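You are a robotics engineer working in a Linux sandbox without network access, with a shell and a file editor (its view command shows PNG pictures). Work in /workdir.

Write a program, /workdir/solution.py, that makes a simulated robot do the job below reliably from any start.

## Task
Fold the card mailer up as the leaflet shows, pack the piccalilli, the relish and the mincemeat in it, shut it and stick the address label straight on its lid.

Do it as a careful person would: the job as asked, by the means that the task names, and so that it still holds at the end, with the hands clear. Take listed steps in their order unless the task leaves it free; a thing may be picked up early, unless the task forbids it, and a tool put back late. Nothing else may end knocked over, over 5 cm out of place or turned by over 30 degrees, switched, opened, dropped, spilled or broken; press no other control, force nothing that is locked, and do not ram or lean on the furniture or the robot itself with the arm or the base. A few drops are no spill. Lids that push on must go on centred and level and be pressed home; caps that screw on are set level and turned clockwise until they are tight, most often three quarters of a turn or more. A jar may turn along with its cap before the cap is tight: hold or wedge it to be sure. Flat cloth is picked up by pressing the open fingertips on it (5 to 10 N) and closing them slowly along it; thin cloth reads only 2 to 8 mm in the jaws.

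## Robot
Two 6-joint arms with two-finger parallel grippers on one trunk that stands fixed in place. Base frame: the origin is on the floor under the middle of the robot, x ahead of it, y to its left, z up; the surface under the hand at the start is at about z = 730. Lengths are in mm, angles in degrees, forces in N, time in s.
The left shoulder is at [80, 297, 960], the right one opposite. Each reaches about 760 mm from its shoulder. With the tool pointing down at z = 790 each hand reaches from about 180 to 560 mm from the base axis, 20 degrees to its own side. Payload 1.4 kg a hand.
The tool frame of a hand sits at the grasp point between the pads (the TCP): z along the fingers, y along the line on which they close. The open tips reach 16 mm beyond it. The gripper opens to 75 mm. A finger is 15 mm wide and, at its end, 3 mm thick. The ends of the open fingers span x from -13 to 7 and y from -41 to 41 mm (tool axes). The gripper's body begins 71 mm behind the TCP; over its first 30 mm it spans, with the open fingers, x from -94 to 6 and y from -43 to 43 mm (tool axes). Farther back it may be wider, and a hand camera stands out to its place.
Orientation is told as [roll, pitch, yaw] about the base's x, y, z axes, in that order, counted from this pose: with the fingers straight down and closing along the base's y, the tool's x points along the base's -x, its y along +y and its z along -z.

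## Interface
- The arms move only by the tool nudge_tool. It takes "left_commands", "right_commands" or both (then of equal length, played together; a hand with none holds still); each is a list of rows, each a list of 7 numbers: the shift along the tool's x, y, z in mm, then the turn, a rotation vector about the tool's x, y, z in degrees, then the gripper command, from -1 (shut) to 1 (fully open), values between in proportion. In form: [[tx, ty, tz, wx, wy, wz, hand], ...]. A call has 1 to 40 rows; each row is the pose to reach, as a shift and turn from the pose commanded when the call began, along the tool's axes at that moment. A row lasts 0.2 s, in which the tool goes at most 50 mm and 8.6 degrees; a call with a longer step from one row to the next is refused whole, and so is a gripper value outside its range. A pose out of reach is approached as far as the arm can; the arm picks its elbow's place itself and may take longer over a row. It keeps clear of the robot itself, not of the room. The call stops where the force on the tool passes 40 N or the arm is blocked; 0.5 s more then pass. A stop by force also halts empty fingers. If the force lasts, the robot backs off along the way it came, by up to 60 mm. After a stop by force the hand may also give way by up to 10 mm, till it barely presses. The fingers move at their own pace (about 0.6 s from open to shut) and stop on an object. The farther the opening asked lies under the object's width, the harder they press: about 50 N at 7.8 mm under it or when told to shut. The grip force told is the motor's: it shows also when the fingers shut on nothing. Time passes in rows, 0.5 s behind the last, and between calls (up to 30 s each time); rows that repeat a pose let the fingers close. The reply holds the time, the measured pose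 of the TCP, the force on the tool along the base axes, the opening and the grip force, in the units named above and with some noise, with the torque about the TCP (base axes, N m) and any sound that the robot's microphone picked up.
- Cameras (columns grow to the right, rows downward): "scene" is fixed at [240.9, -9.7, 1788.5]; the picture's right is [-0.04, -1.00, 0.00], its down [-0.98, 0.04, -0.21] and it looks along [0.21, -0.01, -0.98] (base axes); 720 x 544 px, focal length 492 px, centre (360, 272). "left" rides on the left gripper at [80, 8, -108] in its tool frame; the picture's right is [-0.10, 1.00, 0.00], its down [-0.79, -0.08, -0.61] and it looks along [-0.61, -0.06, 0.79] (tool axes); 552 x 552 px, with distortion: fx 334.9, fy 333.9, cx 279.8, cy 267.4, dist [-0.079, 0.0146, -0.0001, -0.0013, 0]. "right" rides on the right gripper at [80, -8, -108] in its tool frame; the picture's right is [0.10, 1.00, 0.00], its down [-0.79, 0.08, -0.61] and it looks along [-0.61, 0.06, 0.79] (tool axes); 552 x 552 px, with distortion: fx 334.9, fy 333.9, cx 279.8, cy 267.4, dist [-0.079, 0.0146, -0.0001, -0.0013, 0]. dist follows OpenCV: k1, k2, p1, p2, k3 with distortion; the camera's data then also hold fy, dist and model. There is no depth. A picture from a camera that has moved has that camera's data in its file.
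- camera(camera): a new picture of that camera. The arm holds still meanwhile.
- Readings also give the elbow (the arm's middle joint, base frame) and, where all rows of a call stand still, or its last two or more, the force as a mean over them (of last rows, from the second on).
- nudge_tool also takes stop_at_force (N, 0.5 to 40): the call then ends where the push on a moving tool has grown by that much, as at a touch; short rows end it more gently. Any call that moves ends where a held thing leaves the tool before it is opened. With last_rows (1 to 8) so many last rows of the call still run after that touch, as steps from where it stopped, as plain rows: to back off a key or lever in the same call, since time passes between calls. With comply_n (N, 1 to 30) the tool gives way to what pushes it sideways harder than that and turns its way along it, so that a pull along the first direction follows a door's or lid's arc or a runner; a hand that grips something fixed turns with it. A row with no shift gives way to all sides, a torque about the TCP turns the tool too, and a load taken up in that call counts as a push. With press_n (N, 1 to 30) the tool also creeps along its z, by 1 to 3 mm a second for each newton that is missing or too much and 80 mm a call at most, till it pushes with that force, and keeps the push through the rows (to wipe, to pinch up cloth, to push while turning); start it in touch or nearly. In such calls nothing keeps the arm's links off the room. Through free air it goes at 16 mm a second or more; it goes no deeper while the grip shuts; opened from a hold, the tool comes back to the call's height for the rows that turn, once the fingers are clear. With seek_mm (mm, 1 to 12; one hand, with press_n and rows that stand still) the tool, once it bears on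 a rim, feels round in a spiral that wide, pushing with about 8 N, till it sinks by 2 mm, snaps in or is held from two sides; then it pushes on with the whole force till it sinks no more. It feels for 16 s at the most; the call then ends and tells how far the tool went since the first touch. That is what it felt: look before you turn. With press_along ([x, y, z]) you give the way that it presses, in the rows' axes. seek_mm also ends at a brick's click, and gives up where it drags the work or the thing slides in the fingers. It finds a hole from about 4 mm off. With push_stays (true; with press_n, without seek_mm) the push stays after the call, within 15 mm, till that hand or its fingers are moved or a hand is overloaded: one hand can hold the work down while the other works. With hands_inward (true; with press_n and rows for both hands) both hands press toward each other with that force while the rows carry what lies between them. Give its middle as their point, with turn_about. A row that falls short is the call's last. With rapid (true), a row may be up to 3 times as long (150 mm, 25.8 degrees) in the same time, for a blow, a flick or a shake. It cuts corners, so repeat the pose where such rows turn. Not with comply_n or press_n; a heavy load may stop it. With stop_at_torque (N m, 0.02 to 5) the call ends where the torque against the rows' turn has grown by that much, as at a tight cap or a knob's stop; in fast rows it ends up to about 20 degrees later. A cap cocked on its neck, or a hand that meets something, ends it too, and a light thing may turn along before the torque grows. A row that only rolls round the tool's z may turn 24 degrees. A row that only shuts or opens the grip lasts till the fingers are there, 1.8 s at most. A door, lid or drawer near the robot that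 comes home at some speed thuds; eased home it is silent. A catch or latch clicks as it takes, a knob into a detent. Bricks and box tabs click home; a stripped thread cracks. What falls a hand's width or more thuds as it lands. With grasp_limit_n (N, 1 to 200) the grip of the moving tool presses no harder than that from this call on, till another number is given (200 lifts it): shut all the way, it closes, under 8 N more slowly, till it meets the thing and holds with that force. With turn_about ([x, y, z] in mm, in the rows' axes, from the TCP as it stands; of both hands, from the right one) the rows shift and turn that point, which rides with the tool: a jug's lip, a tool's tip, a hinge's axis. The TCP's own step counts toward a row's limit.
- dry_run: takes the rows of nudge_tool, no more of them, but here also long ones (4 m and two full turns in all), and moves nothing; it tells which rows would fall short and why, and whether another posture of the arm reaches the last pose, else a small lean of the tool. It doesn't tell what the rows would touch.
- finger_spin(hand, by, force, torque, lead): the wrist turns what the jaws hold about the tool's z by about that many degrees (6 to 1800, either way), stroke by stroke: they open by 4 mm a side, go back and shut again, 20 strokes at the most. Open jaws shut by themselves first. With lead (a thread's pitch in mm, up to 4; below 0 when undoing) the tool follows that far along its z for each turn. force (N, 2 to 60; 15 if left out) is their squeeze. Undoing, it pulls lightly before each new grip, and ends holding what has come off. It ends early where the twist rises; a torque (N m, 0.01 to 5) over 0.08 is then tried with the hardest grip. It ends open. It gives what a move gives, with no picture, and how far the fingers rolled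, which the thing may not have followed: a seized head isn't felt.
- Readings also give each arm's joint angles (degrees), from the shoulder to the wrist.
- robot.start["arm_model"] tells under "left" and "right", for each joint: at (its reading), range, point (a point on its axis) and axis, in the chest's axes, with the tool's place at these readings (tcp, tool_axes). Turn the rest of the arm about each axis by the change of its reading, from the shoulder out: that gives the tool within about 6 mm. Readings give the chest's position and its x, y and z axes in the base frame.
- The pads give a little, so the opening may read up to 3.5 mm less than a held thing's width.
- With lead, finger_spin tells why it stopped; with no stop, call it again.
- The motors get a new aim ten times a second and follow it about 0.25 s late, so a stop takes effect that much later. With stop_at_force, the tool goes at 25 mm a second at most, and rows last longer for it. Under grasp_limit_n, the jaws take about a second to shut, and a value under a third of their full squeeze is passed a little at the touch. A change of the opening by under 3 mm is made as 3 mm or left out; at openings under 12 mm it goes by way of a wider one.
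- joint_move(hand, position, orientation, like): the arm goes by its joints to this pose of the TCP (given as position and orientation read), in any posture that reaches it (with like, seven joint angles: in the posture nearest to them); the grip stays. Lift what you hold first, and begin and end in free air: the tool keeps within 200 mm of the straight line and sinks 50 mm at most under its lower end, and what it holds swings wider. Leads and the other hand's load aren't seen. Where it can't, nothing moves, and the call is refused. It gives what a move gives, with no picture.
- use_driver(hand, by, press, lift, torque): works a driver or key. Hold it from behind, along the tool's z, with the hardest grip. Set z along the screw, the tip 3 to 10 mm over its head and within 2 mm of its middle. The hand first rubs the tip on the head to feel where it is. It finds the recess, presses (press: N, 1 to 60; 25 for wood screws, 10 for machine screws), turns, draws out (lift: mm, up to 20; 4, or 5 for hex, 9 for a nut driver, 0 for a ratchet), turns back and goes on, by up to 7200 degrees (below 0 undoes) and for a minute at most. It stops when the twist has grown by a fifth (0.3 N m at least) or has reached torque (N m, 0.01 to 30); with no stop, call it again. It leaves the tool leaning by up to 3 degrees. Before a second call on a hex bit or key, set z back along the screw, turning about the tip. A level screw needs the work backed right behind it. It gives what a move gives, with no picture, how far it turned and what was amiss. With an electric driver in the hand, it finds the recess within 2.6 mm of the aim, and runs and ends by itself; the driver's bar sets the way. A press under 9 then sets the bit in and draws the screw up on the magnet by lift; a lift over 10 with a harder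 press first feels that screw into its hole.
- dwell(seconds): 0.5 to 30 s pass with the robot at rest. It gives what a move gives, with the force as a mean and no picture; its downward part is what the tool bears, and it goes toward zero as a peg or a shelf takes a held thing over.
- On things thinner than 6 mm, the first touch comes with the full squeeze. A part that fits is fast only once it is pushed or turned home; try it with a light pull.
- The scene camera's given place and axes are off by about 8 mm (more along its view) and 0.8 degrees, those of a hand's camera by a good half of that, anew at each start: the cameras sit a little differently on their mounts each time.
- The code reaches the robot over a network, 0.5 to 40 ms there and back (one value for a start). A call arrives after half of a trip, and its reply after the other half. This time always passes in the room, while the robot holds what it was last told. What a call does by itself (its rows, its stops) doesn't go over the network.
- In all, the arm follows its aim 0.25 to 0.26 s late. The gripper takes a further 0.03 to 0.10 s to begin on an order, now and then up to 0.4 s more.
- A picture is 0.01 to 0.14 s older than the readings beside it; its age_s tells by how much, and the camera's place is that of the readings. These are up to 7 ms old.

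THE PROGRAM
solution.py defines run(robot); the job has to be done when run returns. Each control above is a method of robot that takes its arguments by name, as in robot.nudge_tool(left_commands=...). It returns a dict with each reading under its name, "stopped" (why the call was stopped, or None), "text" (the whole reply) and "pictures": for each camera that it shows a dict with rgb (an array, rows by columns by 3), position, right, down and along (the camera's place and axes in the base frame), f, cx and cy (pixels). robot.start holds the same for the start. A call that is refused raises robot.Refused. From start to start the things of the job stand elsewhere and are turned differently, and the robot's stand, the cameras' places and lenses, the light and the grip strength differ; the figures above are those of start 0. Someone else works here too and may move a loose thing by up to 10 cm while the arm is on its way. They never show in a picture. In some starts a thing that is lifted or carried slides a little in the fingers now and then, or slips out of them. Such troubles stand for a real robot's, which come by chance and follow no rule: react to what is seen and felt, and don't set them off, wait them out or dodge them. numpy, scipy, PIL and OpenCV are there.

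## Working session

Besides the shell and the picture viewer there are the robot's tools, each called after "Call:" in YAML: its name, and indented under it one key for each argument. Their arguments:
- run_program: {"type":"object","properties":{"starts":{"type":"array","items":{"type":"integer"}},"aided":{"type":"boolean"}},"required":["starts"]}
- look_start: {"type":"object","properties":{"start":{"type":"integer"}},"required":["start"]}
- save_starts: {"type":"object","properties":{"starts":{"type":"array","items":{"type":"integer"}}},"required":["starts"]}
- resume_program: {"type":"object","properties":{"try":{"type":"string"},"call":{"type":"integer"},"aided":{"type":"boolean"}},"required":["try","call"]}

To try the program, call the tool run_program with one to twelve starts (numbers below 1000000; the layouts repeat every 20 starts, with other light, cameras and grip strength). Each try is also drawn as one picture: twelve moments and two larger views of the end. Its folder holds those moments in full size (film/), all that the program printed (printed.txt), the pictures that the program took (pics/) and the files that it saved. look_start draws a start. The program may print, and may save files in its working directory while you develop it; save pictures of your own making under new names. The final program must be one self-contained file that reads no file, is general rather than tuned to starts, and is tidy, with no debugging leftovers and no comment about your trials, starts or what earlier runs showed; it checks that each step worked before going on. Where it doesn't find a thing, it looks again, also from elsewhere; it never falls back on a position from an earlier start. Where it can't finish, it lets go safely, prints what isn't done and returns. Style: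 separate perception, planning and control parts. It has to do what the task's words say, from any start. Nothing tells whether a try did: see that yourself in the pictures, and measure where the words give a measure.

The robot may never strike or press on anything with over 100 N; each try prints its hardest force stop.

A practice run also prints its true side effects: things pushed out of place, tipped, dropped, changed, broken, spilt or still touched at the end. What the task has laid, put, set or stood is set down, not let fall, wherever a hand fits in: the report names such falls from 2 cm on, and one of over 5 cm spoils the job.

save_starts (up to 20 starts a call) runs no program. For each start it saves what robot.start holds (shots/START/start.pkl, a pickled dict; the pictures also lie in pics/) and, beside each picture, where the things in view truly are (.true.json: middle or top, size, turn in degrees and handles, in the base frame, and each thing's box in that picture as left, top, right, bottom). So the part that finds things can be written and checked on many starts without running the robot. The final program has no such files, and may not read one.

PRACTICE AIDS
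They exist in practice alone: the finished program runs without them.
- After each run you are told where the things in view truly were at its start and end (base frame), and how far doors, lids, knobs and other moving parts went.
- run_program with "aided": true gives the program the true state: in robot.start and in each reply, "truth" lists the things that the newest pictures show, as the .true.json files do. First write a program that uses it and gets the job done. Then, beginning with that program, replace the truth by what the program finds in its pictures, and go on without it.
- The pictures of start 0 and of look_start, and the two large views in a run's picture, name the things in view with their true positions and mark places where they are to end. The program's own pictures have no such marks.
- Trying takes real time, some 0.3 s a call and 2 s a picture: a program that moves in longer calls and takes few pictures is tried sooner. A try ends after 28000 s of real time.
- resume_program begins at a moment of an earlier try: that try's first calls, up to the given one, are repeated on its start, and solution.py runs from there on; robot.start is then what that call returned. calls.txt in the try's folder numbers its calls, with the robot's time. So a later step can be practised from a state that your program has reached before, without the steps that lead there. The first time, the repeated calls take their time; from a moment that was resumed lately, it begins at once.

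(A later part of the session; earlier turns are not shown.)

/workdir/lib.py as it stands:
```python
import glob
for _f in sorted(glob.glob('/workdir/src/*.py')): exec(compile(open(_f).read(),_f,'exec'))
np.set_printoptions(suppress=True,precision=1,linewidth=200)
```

```bash
cd /workdir && ls && wc -l src/*.py && cat dev_solution.py && cat x.py
```

```text
__pycache__
all.sh
build.py
col.py
dev.py
dev_solution.py
ed.py
fj.py
fm.py
lagck.py
last.sh
lay.py
lg.sh
lib.py
mont.py
ob.py
one.sh
pics
runs
sets.sh
sh.py
shots
solution.py
src
src_080
src_088
src_092
st.sh
start0
sw.py
t.py
t2.py
tab.py
tab2.py
v
x.py
   321 src/a_geom.py
   267 src/b_see.py
   223 src/b_see2.py
   160 src/b_see3.py
   260 src/c_ctl.py
   713 src/d_plan.py
   885 src/e_job.py
  2829 total
import sys; sys.path.insert(0,'/workdir')
from x import *
def run(robot):
    HALT.add(('*',5)); finish(start(robot))
# helpers for experiments only
import sys; sys.path.insert(0,'/workdir')
import lib
from lib import *
import pickle, json, builtins, os, time, glob, traceback
QUIET=set(); HALT=set(); REAL=set()
def truth(r):
    return {t['name'].replace('card mailer ','').replace('card mailer','M'):t for t in r.get('truth',[])}
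KEYS=['time','_position','_orientation','_ft_force','_moment','_width','_grip_force','_joint','_elbow','chest','joints allow','mean force','stops so far']
def extra(r): return ' | '.join(l for l in r['text'].split('\n') if not any(k in l.split(':')[0] for k in KEYS))
def log(*a):
    if os.getcwd()=='/workdir': return builtins.print(*a,flush=True)
    with open('log.txt','a') as f: builtins.print(*a,file=f)
def I(v): return ','.join(str(int(round(x))) for x in v)
class Tap:
    """counts calls so that a saved state can be resumed"""
    def __init__(s,robot,n=0): s._r=robot; s.n=n; s.start=robot.start; s.Refused=robot.Refused; s.seen=truth(robot.start); s.fresh={}
    def __getattr__(s,k):
        f=getattr(s._r,k)
        def g(**kw):
            r=f(**kw); s.n+=1; s.seen.update(truth(r)); s.fresh={**s.fresh,**truth(r)} if k=='camera' else truth(r)
            if r.get('stopped') or (k=='nudge_tool' and extra(r)): log('   call',s.n,k,extra(r)[:230])
            return r
        return g
class Fake:
    def __init__(s,n): s.n=n; s.t=0; s.fresh={}
    def camera(s,camera): return {}
    def dwell(s,seconds): s.t+=seconds; s.n+=1
def fake_send(self,commands,**o):
    rows=max(len(c) for c in commands.values()); self.robot.t+=rows*.2+.5; self.robot.n+=1; self.clicks+=1
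    for a,c in commands.items():
        g=min(platform_gap(t,a.opening) for t in c)
        if g<3: log('   PLATFORM gap',a.hand,round(g))
        b=self.other(a); g=arms_margin(a,np.array(c),a.opening,Stance(b,b.told[None],b.opening)).min()
        if g<-10: log('   ARMS',a.hand,round(g),self.robot.n)
        a.told=c[-1]; a.q=a.cal.motor_angles(a.cal.solve(a.wanted),a.lead); a.width=40 if o.get('grasp_limit_n')==30 or (a.opening==0 and a.width==40) else a.opening
    self.reply={**self.reply,'time':round(self.robot.t,1),'truth':[],'stopped':None}
def go_fake(): Rig.send=fake_send; Rig.note=lambda s,r: r; Rig.look=lambda s,a: type("V",(),{"pose":a.pose@a.cal.mount}); lib.find_board=lambda v,p: Block(p,(-130.5,264),(-430,430),(-12,-3)); lib.find_label=lambda v,z: SHUTTING_PLACE
def isfake(job): return isinstance(job.rig.robot,Fake)
def save(job,name):
    if isfake(job): return
    r=job.rig.robot; job.rig.robot=None; job.seen=r.seen; rep=job.rig.reply; job.rig.reply={k:v for k,v in rep.items() if k!='pictures'}
    for a in job.rig.arms.values():
        if a.cal.ends: a.cal.ends[0].rgb=a.cal.ends[0].image=None
    pickle.dump((job,r.n),open(f'at{r.n}.pkl','wb')); job.rig.robot=r; job.rig.reply=rep
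def restore(robot,run,call,start='*'):
    job,n=pickle.load(open(glob.glob(f'/workdir/runs/{run:03d}_*start{start}')[0]+f'/at{call}.pkl','rb'))
    job.tries=getattr(job,"tries",Counter()); job.count=Counter()
    for name in re.findall(rf'STEP (.*) #{call} ',open(glob.glob(f'/workdir/runs/{run:03d}_*start{start}')[0]+'/log.txt').read())[-1:]: job.tries[name]-=int(job.tries[name]>0)
    job.last_roll=getattr(job,'last_roll',None); job.last_step=getattr(job,'last_step',None)
    for a in job.rig.arms.values(): a.casts=getattr(a,'casts',[np.ones(3)])
    if robot is None: job.rig.robot=Fake(n); job.rig.robot.seen=job.seen; go_fake()
    else: job.rig.robot=Tap(robot,n); job.rig.note(robot.start); job.rig.robot.seen={**job.seen,**job.rig.robot.seen}
    return job
def layout(s):
    seen={}
    for f in glob.glob(f'/workdir/shots/{s}/pics/*.true.json'):
        d=json.load(open(f)); seen.update(truth({'truth':d if isinstance(d,list) else d.get('things',d)}))
    return seen
def fake_job(s):
    r=Fake(0); r.start=pickle.load(open(f'/workdir/shots/{s}/start.pkl','rb')); r.seen=layout(s); go_fake()
    job=Job(r); job.mailer=Mailer(true_place(r.seen)); job.D=np.eye(4); job.park(job.left,job.right); job.explore()
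    return job
ab=lambda n:{'lid':'lid','left inner wall':'lin','right inner wall':'rin'}.get(n) or ''.join(w[0] for w in n.split())
def state(T):
    m=T.get('M')
    return (f"M{I(m['centre'])} y{m['yaw']:.0f} t{m['tilt']:.0f} " if m else '')+' '.join(f"{ab(n)}={t:.0f}" for n,t in sorted(true_angles(T).items()) if abs(t)>1.4)
def at(R,p,pt=(0,0,16)): return pose(R,np.asarray(p,float)-R@np.asarray(pt,float))
def felt(a):
    tool,points,axes=a.kin.chain(a.links)
    J=np.cross(axes,apply(tool,a.tip)-points)/1000
    lag=a.lag; eff=a.STIFFNESS*(lag-a.FRICTION*a.way); s=a.STIFFNESS*a.FRICTION
    return np.linalg.lstsq(J/s[:,None],eff/s,rcond=None)[0]
_last={}
def changes(job):
    out=[]
    for t in state(job.rig.robot.fresh).split():
        k=t.split('=')[0] if '=' in t else t[0]
        if _last.get(k)!=t: out.append(t)
        _last[k]=t
    return ' '.join(out)
def trace(job,a,s=''):
    if isfake(job) or s.strip() in QUIET: return
    log(' ',s,f't={job.rig.reply["time"]:.0f}',a.hand[0],I(apply(inverse(job.mailer.place),a.at)),'m',I(a.miss),'F',I(felt(a)),f'w{a.width:.0f}',changes(job))
def describe(t):
    z=t[:3,2]; lean=float(lean_of(t[:3,:3])); tw=math.degrees(math.atan2(z[1],z[0]))
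    R=turn(np.cross(heading(tw),Z),lean).T@t[:3,:3]@TOOL_DOWN if lean>.1 else t[:3,:3]@TOOL_DOWN
    return f"{yaw_of(R):.0f}/{lean:.0f}/{tw if lean>.1 else 0:.0f}"
def trace_plan(arm,cost,*paths):
    log('   plan',arm.hand[0],f'{cost:.0f}',*([] if 'plan' in QUIET else ['|'+describe(p[0])+(' '+describe(p[-1]) if len(p)>1 else '') for p in paths]))
class Halt(BaseException): pass
T0=time.time()
def trace_step(job,name):
    save(job,name); log('STEP',name,f'#{job.rig.robot.n} t={job.rig.reply["time"]:.0f} real={time.time()-T0:.0f} cpu={time.process_time():.0f}')
    job.count=getattr(job,'count',Counter()); job.count[name]+=1
    if name in HALT or (name,job.count[name]) in HALT or ('*',job.count[name]) in HALT: raise Halt
lib.trace_error=lambda e: isinstance(e,Trouble) or log('CRASH',traceback.format_exc()[-700:])
lib.trace_fit=lambda a: a>.75 or log(' NOTE agreement',round(a,2))
lib.trace,lib.trace_plan,lib.trace_step=trace,trace_plan,trace_step
lib.print=lambda *a: (log('PRINT',*a),os.getcwd()=='/workdir' or builtins.print(*a))
# ---------------------------------------------------------------- truth stand-ins
def true_place(T):
    m=T['M']; ax=[math.degrees(math.atan2(*(np.array(T[n]['axis'][1::-1])*s)))-90 for n,s in(('front wall',1),('back wall',-1)) if n in T and 'axis' in T[n]]
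    return flat_pose(*m['centre'][:2],np.mean(ax) if ax else m['yaw']+90,CARD_Z)
def true_angles(T):
    A={n:t['now'] for n,t in T.items() if n in PANELS and 'now' in t}
    R=true_place(T)[:3,:3] if 'M' in T else np.eye(3)
    for s,k in SIDES.items():
        for e,g in (('front',-1),('back',1)):
            if f'{s} {e} ear' in A: a=k*np.array(T[f'{s} {e} ear']['axis'])@R; A.setdefault(e+' wall',math.degrees(math.atan2(g*a[2],a[0])))
    for s,k in SIDES.items():
        if s+' lid wing' in A and 'back wall' in A: a=k*np.array(T[s+' lid wing']['axis'])@R; A.setdefault('lid',(math.degrees(math.atan2(a[2],a[0]))+60)%360-60-A['back wall'])
    return A
def true_jar(job,n):
    t=job.rig.robot.seen[n]; return pose(None,apply(job.D,vec(*t['centre'])-19*Z))
def true_label(job):
    t=job.rig.robot.seen['address label']; return job.D@flat_pose(*t['centre'][:2],t['yaw']+90,t['centre'][2])
def keep(job,kind,views,**more):
    if isfake(job): return
    r=job.rig.robot; vs=[{**{k:v for k,v in w.__dict__.items() if k in('f','centre','dist','given','pose','hand','width')},'png':cv2.imencode('.png',w.rgb,[cv2.IMWRITE_PNG_COMPRESSION,1])[1]} for w in views]
    pickle.dump(dict(views=vs,mailer=job.mailer,fresh=r.fresh,seen=dict(r.seen),D=getattr(job,'D',None),jars=dict(job.jars),label=job.label,board=job.board,hands={h:(a.pose,a.width) for h,a in job.rig.arms.items()},**more),open(f'{kind}{r.n:04d}.pkl','wb'))
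def _label(job,views):
    job.label=true_label(job); job.feeder=Block(job.label,(-8,113),(-60,58),(-75,0)); return True
def _jar(job,views,name,**k):
    if name not in job.jars and name not in job.mailer.contents: job.jars[name]=true_jar(job,name)
    if name in job.jars and well_packed(name,inverse(job.mailer.place)@job.jars[name]): job.mailer=job.mailer.filled({**job.mailer.contents,name:JAR_SLOTS[name]}); del job.jars[name]
    return 0
def _mailer(job,views,before):
    if isfake(job):
        if any(is_locked(job.mailer,s) for s in SIDES): job.mailer=job.mailer.bent({'front wall':90,'back wall':90})
        return True
    T=job.rig.robot.fresh
    job.mailer=job.mailer.moved(job.D@true_place(T) if 'M' in T else job.mailer.place).bent(true_angles(T))
def _wrap(kind,standin,after=None):
    real=getattr(Job,'see_'+kind,None)
    def f(job,views,*a,**k):
        if isfake(job): return standin(job,views,*a,**k)
        if k.get('worst')!=5: keep(job,kind,views,args=a[:1])
        job.out=out=real(job,views,*a,**k)
        if after: after(job,*a[:1],**k)
        return out
    setattr(Job,'see_'+kind,f)
def _after_mailer(job,*a):
    T=job.rig.robot.fresh; m=job.mailer; err=''
    if True:
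        A=true_angles(T); bad={n:t for n,t in A.items() if abs(t-m.angles[n])>12 and 'top' not in n and 'inner' not in n}
        err=' '.join(f"{ab(n)}~{m.angles[n]:.0f}" for n in PANELS if (abs(A[n]-m.angles[n])>4 if n in A else abs(m.angles[n]-a[0].angles[n])>4))
        if 'M' in T:
            e=untwist(inverse(job.D@true_place(T))@m.place)[[0,1,5]]; err='| err '+I(e)+' '+err
            if (np.abs(e).max()>5 or bad) and 'fix' in REAL: err+=' VISIONFAIL'; _mailer(job,None,None)
        else: err=I([*m.place[:2,3],yaw_of(m.place)])+' '+err
    log(' SEE',f'#{job.rig.robot.n}',state(T),err)
def _after_jar(job,n,worst=np.inf,**k):
    t=job.rig.robot.seen.get(n); j=job.jars.get(n); c=job.mailer.contents.get(n)
    p=j[:3,3] if j is not None else job.mailer.point('base',*c,0) if c is not None else 0*Z
    e=p-true_jar(job,n)[:3,3] if t else 0*Z
    if worst!=5 or (np.abs(e).max()>10 and _last.get(n)!=I(e)): _last[n]=I(e); log(' JAR',f'#{job.rig.robot.n}',n[:4],'in '+I(c) if c is not None else I(p),'LYING'*int(j is not None and j[2,2]<.9),f'fit {job.out:.0f}','err',I(e),'tilt '+str(t['tilt']) if t and t['tilt']>2 else '')
def _after_label(job,*a):
    t=job.rig.robot.seen.get('address label')
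    if t and job.label is not None: log(' LABEL',job.out,'err',I(untwist(inverse(true_label(job))@job.label)[[0,1,2,5]]),t['tilt'])
_wrap('label',_label,_after_label); _wrap('jar',_jar,_after_jar); _wrap('mailer',_mailer,_after_mailer); _wrap('held_label',lambda *a:None)
lib.trace_note=lambda *a: log(' NOTE',*a)
def start(robot):
    job=Job(Tap(robot)); job.survey(); T=job.rig.robot.seen
    if T: job.D=job.mailer.place@inverse(true_place(T)); log('frame',I(apply(job.D,job.mailer.place[:3,3])-job.mailer.place[:3,3]),f'{yaw_of(job.D):.1f}')
    log('sightings',[len(a.cal.sightings) for a in job.rig.arms.values()],[a.cal.ends is not None for a in job.rig.arms.values()])
    job.explore(); return job
def finish(job):
    try: job.work(); job.withdraw()
    except Halt: log('HALT')
    except Exception: log('CRASH',traceback.format_exc()[-700:])
    T=job.rig.robot.seen; save(job,'end')
    log('END',f'#{job.rig.robot.n} t={job.rig.reply["time"]:.0f} real={time.time()-T0:.0f}',[n for n,_ in job.steps()][:1],*([] if isfake(job) or not T else [state(T),[(I(T[n]['centre']),T[n]['yaw'],T[n]['tilt']) for n in JARS+('address label',)]]))
def why(job,a,t,turns=None,n=6):
    turns=ANY_WAY if turns is None else turns
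    c=t.liking(turns) if t.liking else np.zeros(len(turns)); ok=np.isfinite(c); tools=touching(turns,t)[ok]
    q=a.cal.solve(tools); sl=a.kin.slack(q); room=Room([t.mailer],job.things()); cloud=room.cloud; f,r=margins(a,tools,t.width,room)
    print(t.point,'liked',ok.sum(),'reach',(sl>4).sum(),'room',((sl>4)&(r>-8)).sum())
    for i in np.argsort(-np.minimum(2*(sl-4),r+8))[:n]:
        T=tools[i:i+1]; b=a.kin.forearm(T)
        print('  ',describe(tools[i]),'slack',round(sl[i]),q[i].round(0),'fing',round(f[i]),'rest',round(r[i]),'plat',round(platform_gap(tools[i],t.width)),'platball',round((PLATFORM.distance(b)-Kinematics.RADII).min()),'body',hand_gaps(T,t.width,cloud)[1].round(0),'ball',ball_gaps(b,cloud).round(0))
```

```bash
cd /workdir && cat src/e_job.py
```

```text
# ======================================================================
# The job
# ======================================================================

class Bench:
    """What is known of the things on the table, and the looks and moves that all steps share."""

    def __init__(self, robot):
        self.rig = Rig(robot)
        self.left, self.right = self.rig.left, self.rig.right
        self.mailer = self.board = self.feeder = self.label = self.grip_offset = self.carried = None
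        self.last_step = self.last_roll = None
        self.jars, self.idle, self.tries = {}, {self.left, self.right}, Counter()

    # ------------------------------------------------------------------ looking

    def park(self, *arms):
        self.rig.play({arm: by_joints(arm, arm.wanted, park_pose(arm)) for arm in arms})

    def spot_blank(self):
        """Roughly where the flat blank lies, by the fixed camera or else by those of the hands."""
        def search(view):
            return find_blank(view, CARD_Z, (370, -50), 280, np.arange(-30, 30.1, 2))

        found = [search(self.rig.look_at_scene())]
        for arm in (self.left, self.right):
            if max(score for _, score in found) < 0.35:
                self.rig.travel(arm, viewpoint(vec(400, -50, CARD_Z), 420, -60 * arm.side, 55))
                found.append(search(self.rig.look(arm)))
                self.park(arm)
        blank, score = max(found, key=lambda f: f[1])
        trace_note("blank", [f[1] for f in found])
        if score < 0.15:
            raise Trouble("the flat mailer is nowhere to be seen")
        return blank

    def sight_blank(self, arm, blank):
        """Takes pictures of the blank from many sides for the hand's calibration."""
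        views, arm.cal.sightings = [], []
        for tool in survey_poses(arm, blank):
            self.rig.travel(arm, tool)
            views.append(self.rig.look(arm))
            arm.cal.add(views[-1], arm.q, arm.lead, blank)
        ends = [finger_tip(views, arm.cal.given_mount, end) for end in Calibration.FINGER_ENDS]
        if all(end is not None for end in ends):
            arm.cal.ends = (views[0], np.array(ends))
        self.park(arm)

    def survey(self):
        """Finds the blank, and learns from it where the hands and their cameras truly are."""
        arms = (self.left, self.right)
        self.park(*arms)
        for _ in range(3):
            blank = self.spot_blank()
            for arm in arms:
                self.sight_blank(arm, blank)
            blank = calibrate([arm.cal for arm in arms], blank)
            for arm in arms:
                arm.wanted = arm.pose
            trace_note("agreeing", [arm.cal.agreeing(blank) for arm in arms])
            if all(arm.cal.agreeing(blank) >= 9 for arm in arms):
                self.mailer = Mailer(blank)
                return
        raise Trouble("the pictures of the flat mailer do not agree")

    def look_down(self, arm, aim, distance, headings=range(-90, 91, 15)):
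        self.go(arm, view_from_above(arm, aim, distance, self.room(), headings), 75)
        self.idle.add(arm)
        return self.rig.look(arm)

    def look_round(self, spots):
        return [self.look_down(self.nearer_arm(spot), spot, 400) for spot in spots]

    def look_everywhere(self):
        return self.look_round(apply(self.board.frame, [(x, y, 0) for y in (-400, -180, 400, 200, 0) for x in (-120, 150)]))

    def explore(self):
        """Finds the board, the label and the jars."""
        views = self.look_round([self.mailer.point("base", x, y, 0) for y in (-320, 320) for x in (0, 190)])
        self.board = find_board(views, self.mailer.place)
        if not (self.see_label(views) or self.see_label(self.look_everywhere())):
            raise Trouble("the label is nowhere to be seen")
        for name in JARS:
            self.see_jar(views, name)
        for name in set(JARS) - set(self.jars):
            self.locate(name)

    def see_label(self, views):
        label = find_label(views, FEEDER_Z)
        if label is not None:
            self.label, self.feeder = label, Block(label, (-8, 113), (-60, 58), (BOARD_Z - FEEDER_Z, 0))
        return label is not None

    def see_jar(self, views, name, fallen=False, worst=np.inf, beyond=0.0):
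        """Notes where a jar is, and whether it is packed there, if the pictures show it well enough and beyond this
        distance from where it was; returns the misfit."""
        jar, misfit = find_jar(views, name, self.board, self.feeder, self.mailer, fallen)
        if misfit < worst and not (beyond and np.linalg.norm((jar - self.jars[name])[:3, 3]) < beyond):
            within = inverse(self.mailer.place) @ jar
            contents = {other: spot for other, spot in self.mailer.contents.items() if other != name}
            self.jars[name] = jar
            if all(is_locked(self.mailer, side) for side in SIDES) and well_packed(name, within):
                contents[name] = within[:2, 3]
                del self.jars[name]
            self.mailer = self.mailer.filled(contents)
        return misfit

    def locate(self, name):
        """Looks for a jar where it was last seen, else everywhere; and from two more sides if it does not stand plainly."""
        def close_look(*headings):
            place = apply(self.jars[name], JAR_GRIP)
            return self.look_down(self.nearer_arm(place), place, 300, *headings)

        views = [close_look()] if name in self.jars else []
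        misfit = self.see_jar(views, name)
        if misfit == np.inf and self.see_jar(self.look_everywhere(), name) == np.inf:
            raise Trouble(f"the {name} is nowhere to be seen")
        if misfit > 8 and name in self.jars:
            self.see_jar(views + [close_look(range(-120, -29, 15)), close_look(range(15, 121, 15))], name, fallen=True)

    def watch(self, arms):
        """Pictures of the mailer from these hands."""
        goals = {arm: watch_pose(arm, self.mailer) for arm in arms}
        for arm in sorted(goals, key=lambda arm: -self.elbow_room(arm, goals[arm])):
            if np.linalg.norm(untwist(inverse(arm.wanted) @ goals[arm])) > 25:
                self.go(arm, goals[arm], 75)
            self.idle.add(arm)
        return [self.rig.look(arm) for arm in arms]

    def observe(self, expected=None, arms=None):
        """Sees how the mailer lies, and whether its creases have the angles expected."""
        before = self.mailer.moved(flat_pose(*self.mailer.place[:2, 3], yaw_of(self.mailer.place), CARD_Z))
        self.mailer = before.bent(expected or {})
        for _ in range(3):
            views = self.watch(arms or (self.left, self.right))
            if self.see_mailer(views, before):
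                break
        else:
            raise Trouble("the mailer cannot be made out")
        for name in list(self.jars):
            self.see_jar(views, name, worst=5, beyond=50)

    def see_mailer(self, views, before):
        fit = MailerFit(views, self.board)
        found = fit.find([self.mailer, before.moved(self.mailer.place)])
        plain = fit.agreement(found) > 0.6
        trace_fit(fit.agreement(found))
        self.mailer = found if plain else self.mailer.moved(found.place)
        return plain

    # ------------------------------------------------------------------ moving and holding

    def things(self):
        """Points on the loose jars, the label's feeder and the leaflet behind the board."""
        points = [apply(jar, JAR_POINTS) for jar in self.jars.values()] + [np.zeros((0, 3))]
        if self.board is not None:
            foot = self.board.frame @ pose(turn(Y, 30), (self.board.half[0] + 26) * X)
            points.append(Block(foot, (0, 10), (-230, 230), (0, 290)).edges(20))
        if self.feeder is not None:
            points.append(self.feeder.edges(12))
        return np.vstack(points)

    def room(self):
        return Room([self.mailer], self.things())

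    def nearer_arm(self, point):
        return self.left if point[1] > -60 else self.right

    def stance(self, arm):
        return Stance(arm, arm.straining(arm.wanted, arm.push), arm.opening)

    def elbow_room(self, arm, *tools):
        return arms_margin(arm, np.array(tools), 75.0, self.stance(self.rig.other(arm))).min()

    def make_room(self, arm, *tools):
        """Stows the other arm if it stands idle in the way."""
        if self.rig.other(arm) in self.idle and self.elbow_room(arm, *tools) < 12:
            self.stow(self.rig.other(arm))

    def go(self, arm, goal, width, load=0.0):
        """Moves a hand through free air; a load is the radius of what it holds."""
        goal = off_platform(goal, width, 18)
        self.idle.discard(arm)
        self.make_room(arm, goal)
        for _ in range(3):
            path = plan_route(arm, goal, width, self.room(), self.stance(self.rig.other(arm)), load)
            arm.opening, arm.trim = arm.opening if load else width, np.zeros(6)
            if self.rig.play({arm: path}, rest=1) or np.linalg.norm(untwist(inverse(arm.wanted) @ goal)) < 12:
                arm.unsure |= np.linalg.norm(arm.lag / arm.FRICTION) > 5.5
                return
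            self.rig.move(arm, shifted(arm.wanted, vec(12, 8 * arm.side, 12)))
        raise Trouble(f"the {arm.hand} hand is held up on its way")

    def stow(self, arm):
        self.go(arm, park_pose(arm), arm.opening)
        self.idle.add(arm)

    def stroke(self, arm, touches, turns=ANY_WAY, **ways):
        return Stroke(arm, touches, turns, self.things(), **ways)

    def plan_hold(self, strokes, holds):
        """The pose of the hand that holds the mailer down, and the poses of the other hand's strokes beside it."""
        holder = self.rig.other(strokes[0].arm)
        holder.tip = fingertip(0, 0)
        room = Room([touch.mailer for stroke in strokes for touch in stroke.touches], self.things())
        best = (np.inf, None, None)
        for hold, cost in holding_poses(holder, holds, room):
            if cost < best[0]:
                stance = Stance(holder, holder.straining(hold, -holds.force * Z), holds.width)
                paths, costs = zip(*(stroke.best(stance) for stroke in strokes))
                best = min(best, (cost + sum(costs), hold, paths), key=lambda plan: plan[0])
        if best[1] is None:
            raise Trouble("there is no room for both hands at the mailer")
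        trace_plan(holder, best[0], [best[1]], *best[2])
        return best[1:]

    def hold(self, arm, tool, force, width=0.0):
        arm.tip = fingertip(0, 0)
        self.go(arm, shifted(tool, 22 * Z), width)
        self.rig.drive(arm, [shifted(tool, 4 * Z), tool, tool], [0 * Z, -Z, -force * Z])
        trace(self, arm, "hold")

    def let_go(self, arm, away=25 * Z):
        arm.trim = np.zeros(6)
        self.rig.drive(arm, [arm.wanted, shifted(arm.wanted, away)], [0 * Z, 0 * Z], rest=0)

    def reach(self, arm, touches, tools, step=12.0):
        """Moves a finger through these touches."""
        arm.tip, arm.opening = fingertip(touches[-1].width, touches[-1].finger, touches[-1].depth), touches[-1].width
        self.rig.drive(arm, tools, [t.push for t in touches], step)

    def sweep(self, arm, touches, tools, step=9.0):
        """Pushes a panel through these touches, as hard as it takes to keep to the way."""
        for touch, tool in zip(touches, tools):
            self.reach(arm, [touch], [tool], step)
            trace(self, arm, " s")
            if np.linalg.norm(arm.miss) > 2:
                arm.insist()

    def set_crease(self, arm, seconds):
        """Holds a fold for a while, so that it springs back less."""
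        self.rig.drive(arm, [arm.wanted], [arm.push])
        self.rig.note(self.rig.robot.dwell(seconds=seconds))
        trace(self, arm, "set")

    def back_off(self, arm, tools, step=18.0):
        """Leaves the work through these poses, shunning the platform; upward, if that way is barred."""
        arm.trim = np.zeros(6)
        tools = [off_platform(tool, arm.opening, 24) for tool in tools]
        if not self.rig.drive(arm, tools, np.zeros((len(tools), 3)), step, rest=0):
            self.rig.move(arm, shifted(arm.wanted, vec(10, 0, max(tools[-1][2, 3] - arm.wanted[2, 3], 10))))

    def release(self, arm, width, back):
        """Opens the fingers, wider than what they hold in any case, and draws them back."""
        self.rig.grip(arm, min(max(width, round(arm.width) + 14), 75), rows=1, grasp_limit_n=200)
        self.back_off(arm, [drawn_back(arm.wanted, back / 2), drawn_back(arm.wanted, back)])

    # ------------------------------------------------------------------ moving the mailer

    def push_blank(self):
        """Pushes the flat blank away by its front edge, with the open fingertips lightly on the board."""
        mailer = self.mailer
        arm, by = self.nearer_arm(mailer.place[:3, 3]), (NEAREST_X + 10 - mailer.place[0, 3]) * X
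        arm.tip = vec(-8, 0, 16)
        tools = np.array([mailer.place @ pose(axes, vec(-114, 0, -THICK) - axes @ arm.tip)
                          for axes in postures([0], range(0, 51, 5), [180])])
        tool = tools[(strain(arm, tools, 70.0, self.room()) + 0.1 * lean_of(tools[:, :3, :3])).argmin()]
        trace_plan(arm, strain(arm, tools, 70.0, self.room()).min(), [tool])
        self.go(arm, shifted(tool, vec(8, 0, 18)), 70)
        self.rig.drive(arm, [shifted(tool, 8 * Z), tool, shifted(tool, by + 10 * X)], [0 * Z, -3 * Z, 2 * X - 3 * Z], 6, rest=3)
        trace(self, arm, "pushed")
        self.let_go(arm, vec(-8, 0, 3))
        self.let_go(arm)
        self.mailer = mailer.moved(shifted(mailer.place, by))
        self.observe()

    def take_wall(self, arm, tool):
        """Grips a wall; the front wall comes upright thereby."""
        mailer = self.mailer
        arm.tip = fingertip(0, 0)
        astride = shifted(tool, mailer.direction("base", -X) * 24 * math.cos(math.radians(mailer.angles["front wall"])))
        self.go(arm, drawn_back(astride, 55), 28 if mailer.contents else 56)
        self.rig.drive(arm, [astride], [0 * Z])
        self.rig.move(arm, tool, width=20, step=4)
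        self.rig.grip(arm, 0, grasp_limit_n=32)
        along = unit(np.cross(Z, tool[:3, 1]))
        self.mailer, self.grip_offset = mailer.bent({"front wall": 90}), along * (arm.miss @ along)
        trace(self, arm, "took")

    def drift(self, holder):
        """How far the mailer has gone from its place with the hand that grips it."""
        return (holder.miss - self.grip_offset) * (1, 1, 0)

    def carry(self, arm, place, force=0.0):
        """Moves the mailer, which this hand holds, to a place."""
        tool = place @ inverse(self.mailer.place) @ arm.wanted
        self.make_room(arm, tool)
        self.rig.drive(arm, [tool], [-force * Z], step=8, swing=2)
        self.mailer = self.mailer.moved(place)
        trace(self, arm, "carry")

    def grips(self, arm, there, walls, force):
        """Ways of holding the mailer by a wall at a new place, priced for taking it where it is."""
< truncated lines 306-593 >
...elf.jars.pop(name, None)
        rig.move(arm, shifted(pick, (BOARD_Z + 18 - min(planned[2, 3], BOARD_Z)) * Z), step=8)
        self.check_held(arm, name)
        return off

    def check_held(self, arm, name):
        if arm.width < 30:
            self.carried, self.jars[name] = None, pose(None, (*self.rig.last_stop(arm)[:2], BOARD_Z))
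            raise Trouble(f"the {name} is not in the hand")

    def set_jar_down(self, arm, place):
        self.rig.drive(arm, [place], [-3 * Z], 8, rest=3)
        trace(self, arm, "set")
        self.rig.grip(arm, 52, grasp_limit_n=200)
        self.carried = None
        self.back_off(arm, [shifted(place, 40 * Z), drawn_back(shifted(place, 40 * Z), 30)])

    def move_aside(self, name):
        self.locate(name)
        arm = self.nearer_arm(self.jars[name][:3, 3])
        goal = free_spot(arm, self.jars[name], self.board, self.places(), self.things())
        pick, place, cost = self.jar_moves(arm, name, goal)
        if not np.isfinite(cost):
            raise Trouble(f"the {name} is out of reach")
        place = place @ pose(None, -self.take_jar(arm, name, pick))
        self.go(arm, shifted(place, 16 * Z), 42, 33)
        self.check_held(arm, name)
        self.set_jar_down(arm, place)
        self.jars[name] = goal
        self.idle.add(arm)
        self.see_jar([self.rig.look(arm)], name)

    def pack(self, name):
        self.locate(name)
        if name not in self.jars:
            return
        rig, arm, mailer = self.rig, self.nearer_arm(self.jars[name][:3, 3]), self.mailer
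        goal = mailer.place @ pose(None, (*JAR_SLOTS[name], 0))
        pick, place, cost = self.jar_moves(arm, name, goal)
        if cost > 60 or over_edge(self.board, self.jars[name][:3, 3]):
            return self.move_aside(name)
        self.make_room(arm, place, shifted(place, OVER_WALL))
        place = place @ pose(None, -self.take_jar(arm, name, pick))
        beside = shifted(place, mailer.direction("base", Y) * (arm.side * 140 - JAR_SLOTS[name][1]))
        if abs(apply(inverse(mailer.place), arm.at)[1]) > 200:
            self.go(arm, shifted(beside, 24 * Z), 42, 33)
            self.check_held(arm, name)
            rig.move(arm, shifted(beside, OVER_WALL), shifted(place, OVER_WALL))
        else:
            self.go(arm, shifted(place, OVER_WALL), 42, 33)
        rig.settle(arm)
        self.check_held(arm, name)
        rig.creep(arm, [shifted(place, height * Z) for height in (76, 60, 45, 28, 12)])
        self.check_held(arm, name)
        self.set_jar_down(arm, place)
        self.jars[name], view = goal, rig.look(arm)
        for each in [name, *mailer.contents]:
            self.see_jar([view], each, worst=12)
        self.observe()

    # ------------------------------------------------------------------ shutting

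    def twist(self, arm, tools):
        """Grips a flap, folds it through these poses, and lets it go half way back."""
        rig = self.rig
        arm.tip = fingertip(0, 0)
        self.go(arm, drawn_back(tools[0], 45), 48)
        rig.move(arm, tools[0], step=12)
        rig.settle(arm, 2)
        rig.grip(arm, 0)
        trace(self, arm, "gripped")
        rig.drive(arm, tools[1:], np.zeros((len(tools) - 1, 3)), rest=4)
        trace(self, arm, "twisted")
        self.back_off(arm, tools[-2:1:-1])
        self.release(arm, 30, 45)
        trace(self, arm, "off")

    def fold_wing(self, side):
        arm, name = self.rig.arms[side], side + " lid wing"
        holder = self.rig.other(arm)
        there = self.mailer.moved(packing_place(self.board, -20) if side == "left" else SHUTTING_PLACE)
        strokes = [self.stroke(arm, *wing_plough(there, side), upright=0, turning=6)]
        if there.angles[name] < 40:
            shapes = [there.bent({name: angle}) for angle in np.linspace(max(there.angles[name], 16), 114, 6)]
            strokes.append(Twist(arm, name, there, shapes, self.things()))
        paths = self.bring(holder, there, strokes, ["front", "side"], 14)
        self.carry(holder, there.place, 14)
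        self.observe(arms=[arm])
        tools, *twisting = [[self.mailer.frames["lid"] @ inverse(there.frames["lid"]) @ tool for tool in path] for path in paths]
        if twisting:
            self.twist(arm, *twisting)
            self.mailer = self.mailer.bent({name: 58})
        self.go(arm, drawn_back(tools[0], 15), 36)
        self.sweep(arm, strokes[0].touches, tools)
        self.rig.move(arm, shifted(tools[-1], self.mailer.direction("lid", -4 * Z)), width=22, rest=4)
        self.set_crease(arm, 3)
        self.rig.move(arm, shifted(arm.wanted, self.mailer.direction("lid", 15 * Z)), width=70, step=5, rest=1)
        self.release(arm, 70, 85)
        trace(self, arm, "off")
        self.put_down(holder)
        self.observe({name: 90})

    def fold_tuck(self):
        arm, holder, mailer = self.right, self.left, self.mailer
        shapes = [mailer.bent({"lid": lid, "tuck flap": tuck})
                  for lid, tuck in np.linspace((mailer.angles["lid"], max(mailer.angles["tuck flap"], 16)), (-42, 108), 6)]
        hold, (tools,) = self.plan_hold([Twist(arm, "tuck flap", mailer, shapes, self.things())], by_rim(mailer, "left", 14))
        self.hold(holder, hold, 14)
        self.twist(arm, tools)
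        self.let_go(holder)
        self.observe({"tuck flap": 57})

    def open_lid(self):
        """Swings a lid back that has not gone in."""
        arm, holder, touches = self.right, self.left, opening_stroke(self.mailer, -1)
        hold, (tools,) = self.plan_hold([self.stroke(arm, touches, turning=30)], by_rim(self.mailer, "left", 16))
        self.go(arm, drawn_back(tools[0], 50), 60)
        self.hold(holder, hold, 16)
        self.sweep(arm, touches, tools)
        self.set_crease(arm, 3)
        self.back_off(arm, tools[-2:-5:-1] + [drawn_back(tools[-4], 55)])
        self.let_go(holder)
        self.observe({"lid": -20})

    def shut(self):
        arm, holder, mailer = self.right, self.left, self.mailer
        stroke = self.stroke(arm, *shutting_stroke(mailer, -20, 1), turning=22)
        hold, (tools,) = self.plan_hold([stroke], by_rim(mailer, "left", 16))
        touches, last = stroke.touches, -len(SHUTTING)
        self.go(arm, shifted(tools[0], 30 * Z), 36)
        self.hold(holder, hold, 16)
        self.reach(arm, touches[:1], tools[:1])
        self.rig.settle(arm, 2)
        self.sweep(arm, touches[1:last], tools[1:last])
        for touch, tool in zip(touches[last:], tools[last:]):
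            self.reach(arm, [touch], [tool], 6)
            trace(self, arm, " down")
        self.rig.drive(arm, tools[-1:], [-14 * Z], rest=4)
        self.set_crease(arm, 5)
        self.let_go(arm)
        self.let_go(holder)
        self.observe({"lid": 90, "tuck flap": 90})

    # ------------------------------------------------------------------ the label

    def take_label(self):
        rig, arm = self.rig, self.right
        if not (self.see_label([self.look_down(arm, self.label[:3, 3], 230)]) or self.see_label(self.look_everywhere())):
            raise Trouble("the label is not on its feeder")
        grasp, back = shifted(self.label @ LABEL_GRASP, 4 * Z), self.label[:3, :3] @ -heading(LABEL_HEADING)
        arm.tip = fingertip(0, 0)
        self.go(arm, shifted(grasp, 50 * back), 44)
        rig.settle(arm)
        rig.creep(arm, [shifted(grasp, far * back) for far in (30, 14, 0)])
        trace(self, arm, "at")
        rig.grip(arm, 0)
        rig.move(arm, shifted(grasp, vec(-5, 0, 45)), step=5)
        trace(self, arm, "got")

    def stick_label(self):
        """One hand lays the label on the lid; the other holds it there while the first draws out from under it."""
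        rig, arm, helper, mailer = self.rig, self.right, self.left, self.mailer
        laid = mailer.place @ pose(None, LABEL_SPOT) @ inverse(LABEL_SLIDE) @ LABEL_GRASP
        axes = mailer.place[:3, :3] @ tool_axes(-70, 25, -70)
        presses = [pose(axes, apply(mailer.place, LABEL_SPOT + (x, y, 2)) - axes @ fingertip(0, 0))
                   for x, y in ((18, 25), (0, 0), (-18, -28), (18, -28), (-18, 28))]
        self.take_label()
        self.go(arm, shifted(laid, 50 * Z), 0, 40)
        rig.settle(arm)
        self.see_held_label(self.watch([helper]))
        rig.move(arm, shifted(laid, 5 * Z), step=4)
        rig.grip(arm, 8)
        self.hold(helper, presses[0], 8)
        rig.move(arm, shifted(arm.wanted, mailer.direction("base", 6 * Z - 40 * heading(30))), step=3)
        self.stow(arm)
        for tool in presses[1:]:
            rig.drive(helper, [helper.wanted, shifted(helper.wanted, 10 * Z), shifted(tool, 10 * Z), tool, tool],
                      [0 * Z] * 4 + [-10 * Z], rest=3)
        self.let_go(helper)
        self.observe()
        top = mailer.point("base", *LABEL_SPOT)
        label = find_label(self.watch([helper]) + [self.look_down(arm, top, 260)], top[2])
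        if label is None:
            raise Trouble("the label is not on the lid")
        self.label = label
        trace_note("label", untwist(inverse(self.mailer.place) @ label).round(1))

    def see_held_label(self, views):
        if white_share(views[0], self.right.pose @ LABEL_IN_HAND, self.mailer) < 0.35:
            raise Trouble("the label is not in the hand")

    # ------------------------------------------------------------------ the order of the steps

    def wall_steps(self):
        """The steps that raise the front and back walls."""
        mailer, tries, place = self.mailer, self.tries, work_place(self.board, self.mailer)
        front, back = mailer.angles["front wall"], mailer.angles["back wall"]
        deeper = tries["fold the back wall"] < 3 and not (tries["lean the back wall"] or tries["fold the right ears"])
        steps = [(f"move the {name} aside", back < 25 and in_the_way(jar[:3, 3], self.places()), self.move_aside, name)
                 for name, jar in self.jars.items()]
        return steps + [
            ("push the blank", front < 6 and mailer.place[0, 3] < NEAREST_X, self.push_blank),
            ("raise the front edge", front < 6, self.raise_front_edge),
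            ("raise the lid", back < 25, self.raise_lid),
            ("fold the front wall", front < (62 if back < 62 else 50), self.fold_front_wall),
            ("draw the blank", back < 62 and astray(mailer.place, place, 1 + tries["draw the blank"] / 3), self.draw_mailer, place),
            ("fold the back wall", back < (86 if deeper else 58), self.fold_back_wall)]

    def side_steps(self):
        """The steps that close the tray's sides. A rolled wall whose tab has not clicked is pressed home again."""
        mailer, back = self.mailer, self.mailer.angles["back wall"]
        rolls = {side: self.tries[f"fold the {side} wall"] for side in ("right", "left")}
        loose = [side for side in rolls if not is_locked(mailer, side)]
        silent = [side for side in rolls if side not in loose and self.last_roll == (side, self.rig.clicks) and rolls[side] < 4]
        righted = self.last_step == "right the back wall"
        upright_lid = len(loose) < 2 and not silent and abs(mailer.angles["lid"]) <= 15
        crowded = back > 85 and not self.tries["fold the right ears"] and self.tries["lean the back wall"] < 3
        steps = [("lean the back wall", crowded, self.lean_back, -36, {"back wall": 76})]
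        steps += [(f"fold the {side} ears", self.open_ears(side), self.fold_ears, side) for side in loose]
        steps += [("right the back wall", back < 76 if righted else back < 87 or silent and loose, self.right_back_wall),
                  ("lean the lid back", upright_lid and self.jars, self.lean_back, -60, {"lid": -28})]
        return steps + [(f"fold the {side} wall", True, self.fold_side, side) for side in silent + sorted(loose, key=rolls.get)]

    def steps(self):
        """What is still to be done, in its order: the name and the action of each step."""
        mailer, angle, packing = self.mailer, self.mailer.angles, packing_place(self.board)
        shut = angle["lid"] > 82
        steps = self.wall_steps() + self.side_steps()
        steps += [("open the lid again", not shut and angle["lid"] > 15 and not is_tucked(mailer), self.open_lid),
                  ("put the tray in place", self.jars and astray(mailer.place, packing, 3), self.draw_mailer, packing)]
        steps += [(f"pack the {name}", name not in mailer.contents, self.pack, name) for name in JARS]
        steps += [(f"fold the {side} wing", not shut and angle[side + " lid wing"] < 80, self.fold_wing, side) for side in SIDES]
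        steps += [("fold the tuck flap", not shut and angle["tuck flap"] < 44, self.fold_tuck),
                  ("shut the lid", not shut, self.shut),
                  ("stick the label on", np.linalg.norm((self.label - mailer.place)[:2, 3]) > 100, self.stick_label)]
        return [(name, partial(*action)) for name, needed, *action in steps if needed]

    def retreat(self):
        """Puts back a jar that is being carried, lets go of the card and takes both hands off it."""
        for arm in {self.left, self.right} - self.idle:
            try:
                if self.carried and self.carried[0] is arm:
                    pick = self.carried[1]
                    self.rig.move(arm, shifted(arm.wanted, 40 * Z), shifted(pick, 70 * Z), shifted(pick, 16 * Z))
                    self.set_jar_down(arm, pick)
                else:
                    self.back_off(arm, [arm.wanted])
                    self.release(arm, 0, 45)
            except Exception as trouble:
                print(f"Could not draw back: {trouble}.")

    def work(self):
        """Does the first step that is still to be done, and again, till none is left or one keeps failing."""
        unsure = False
        while self.steps():
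            name, action = self.steps()[0]
            self.tries[name] += 1
            if self.tries[name] > 12:
                return
            try:
                if unsure:
                    unsure = False
                    self.observe()
                else:
                    trace_step(self, name)
                    self.last_step = name
                    action()
            except Exception as trouble:
                trace_error(trouble)
                print(f"Could not {name}: {trouble}.")
                self.retreat()
                unsure = True

    def withdraw(self):
        for arm in (self.left, self.right):
            try:
                self.stow(arm)
            except Exception as trouble:
                print(f"Could not stow a hand: {trouble}.")


def run(robot):
    job = Job(robot)
    try:
        job.survey()
        job.explore()
    except Exception as trouble:
        print(f"Nothing is done: {trouble}.")
        return
    job.work()
    job.withdraw()
    left = [name for name, _ in job.steps()]
    print("Not done: " + "; ".join(left) + "." if left else "The mailer is folded, packed, shut and labelled.")
```

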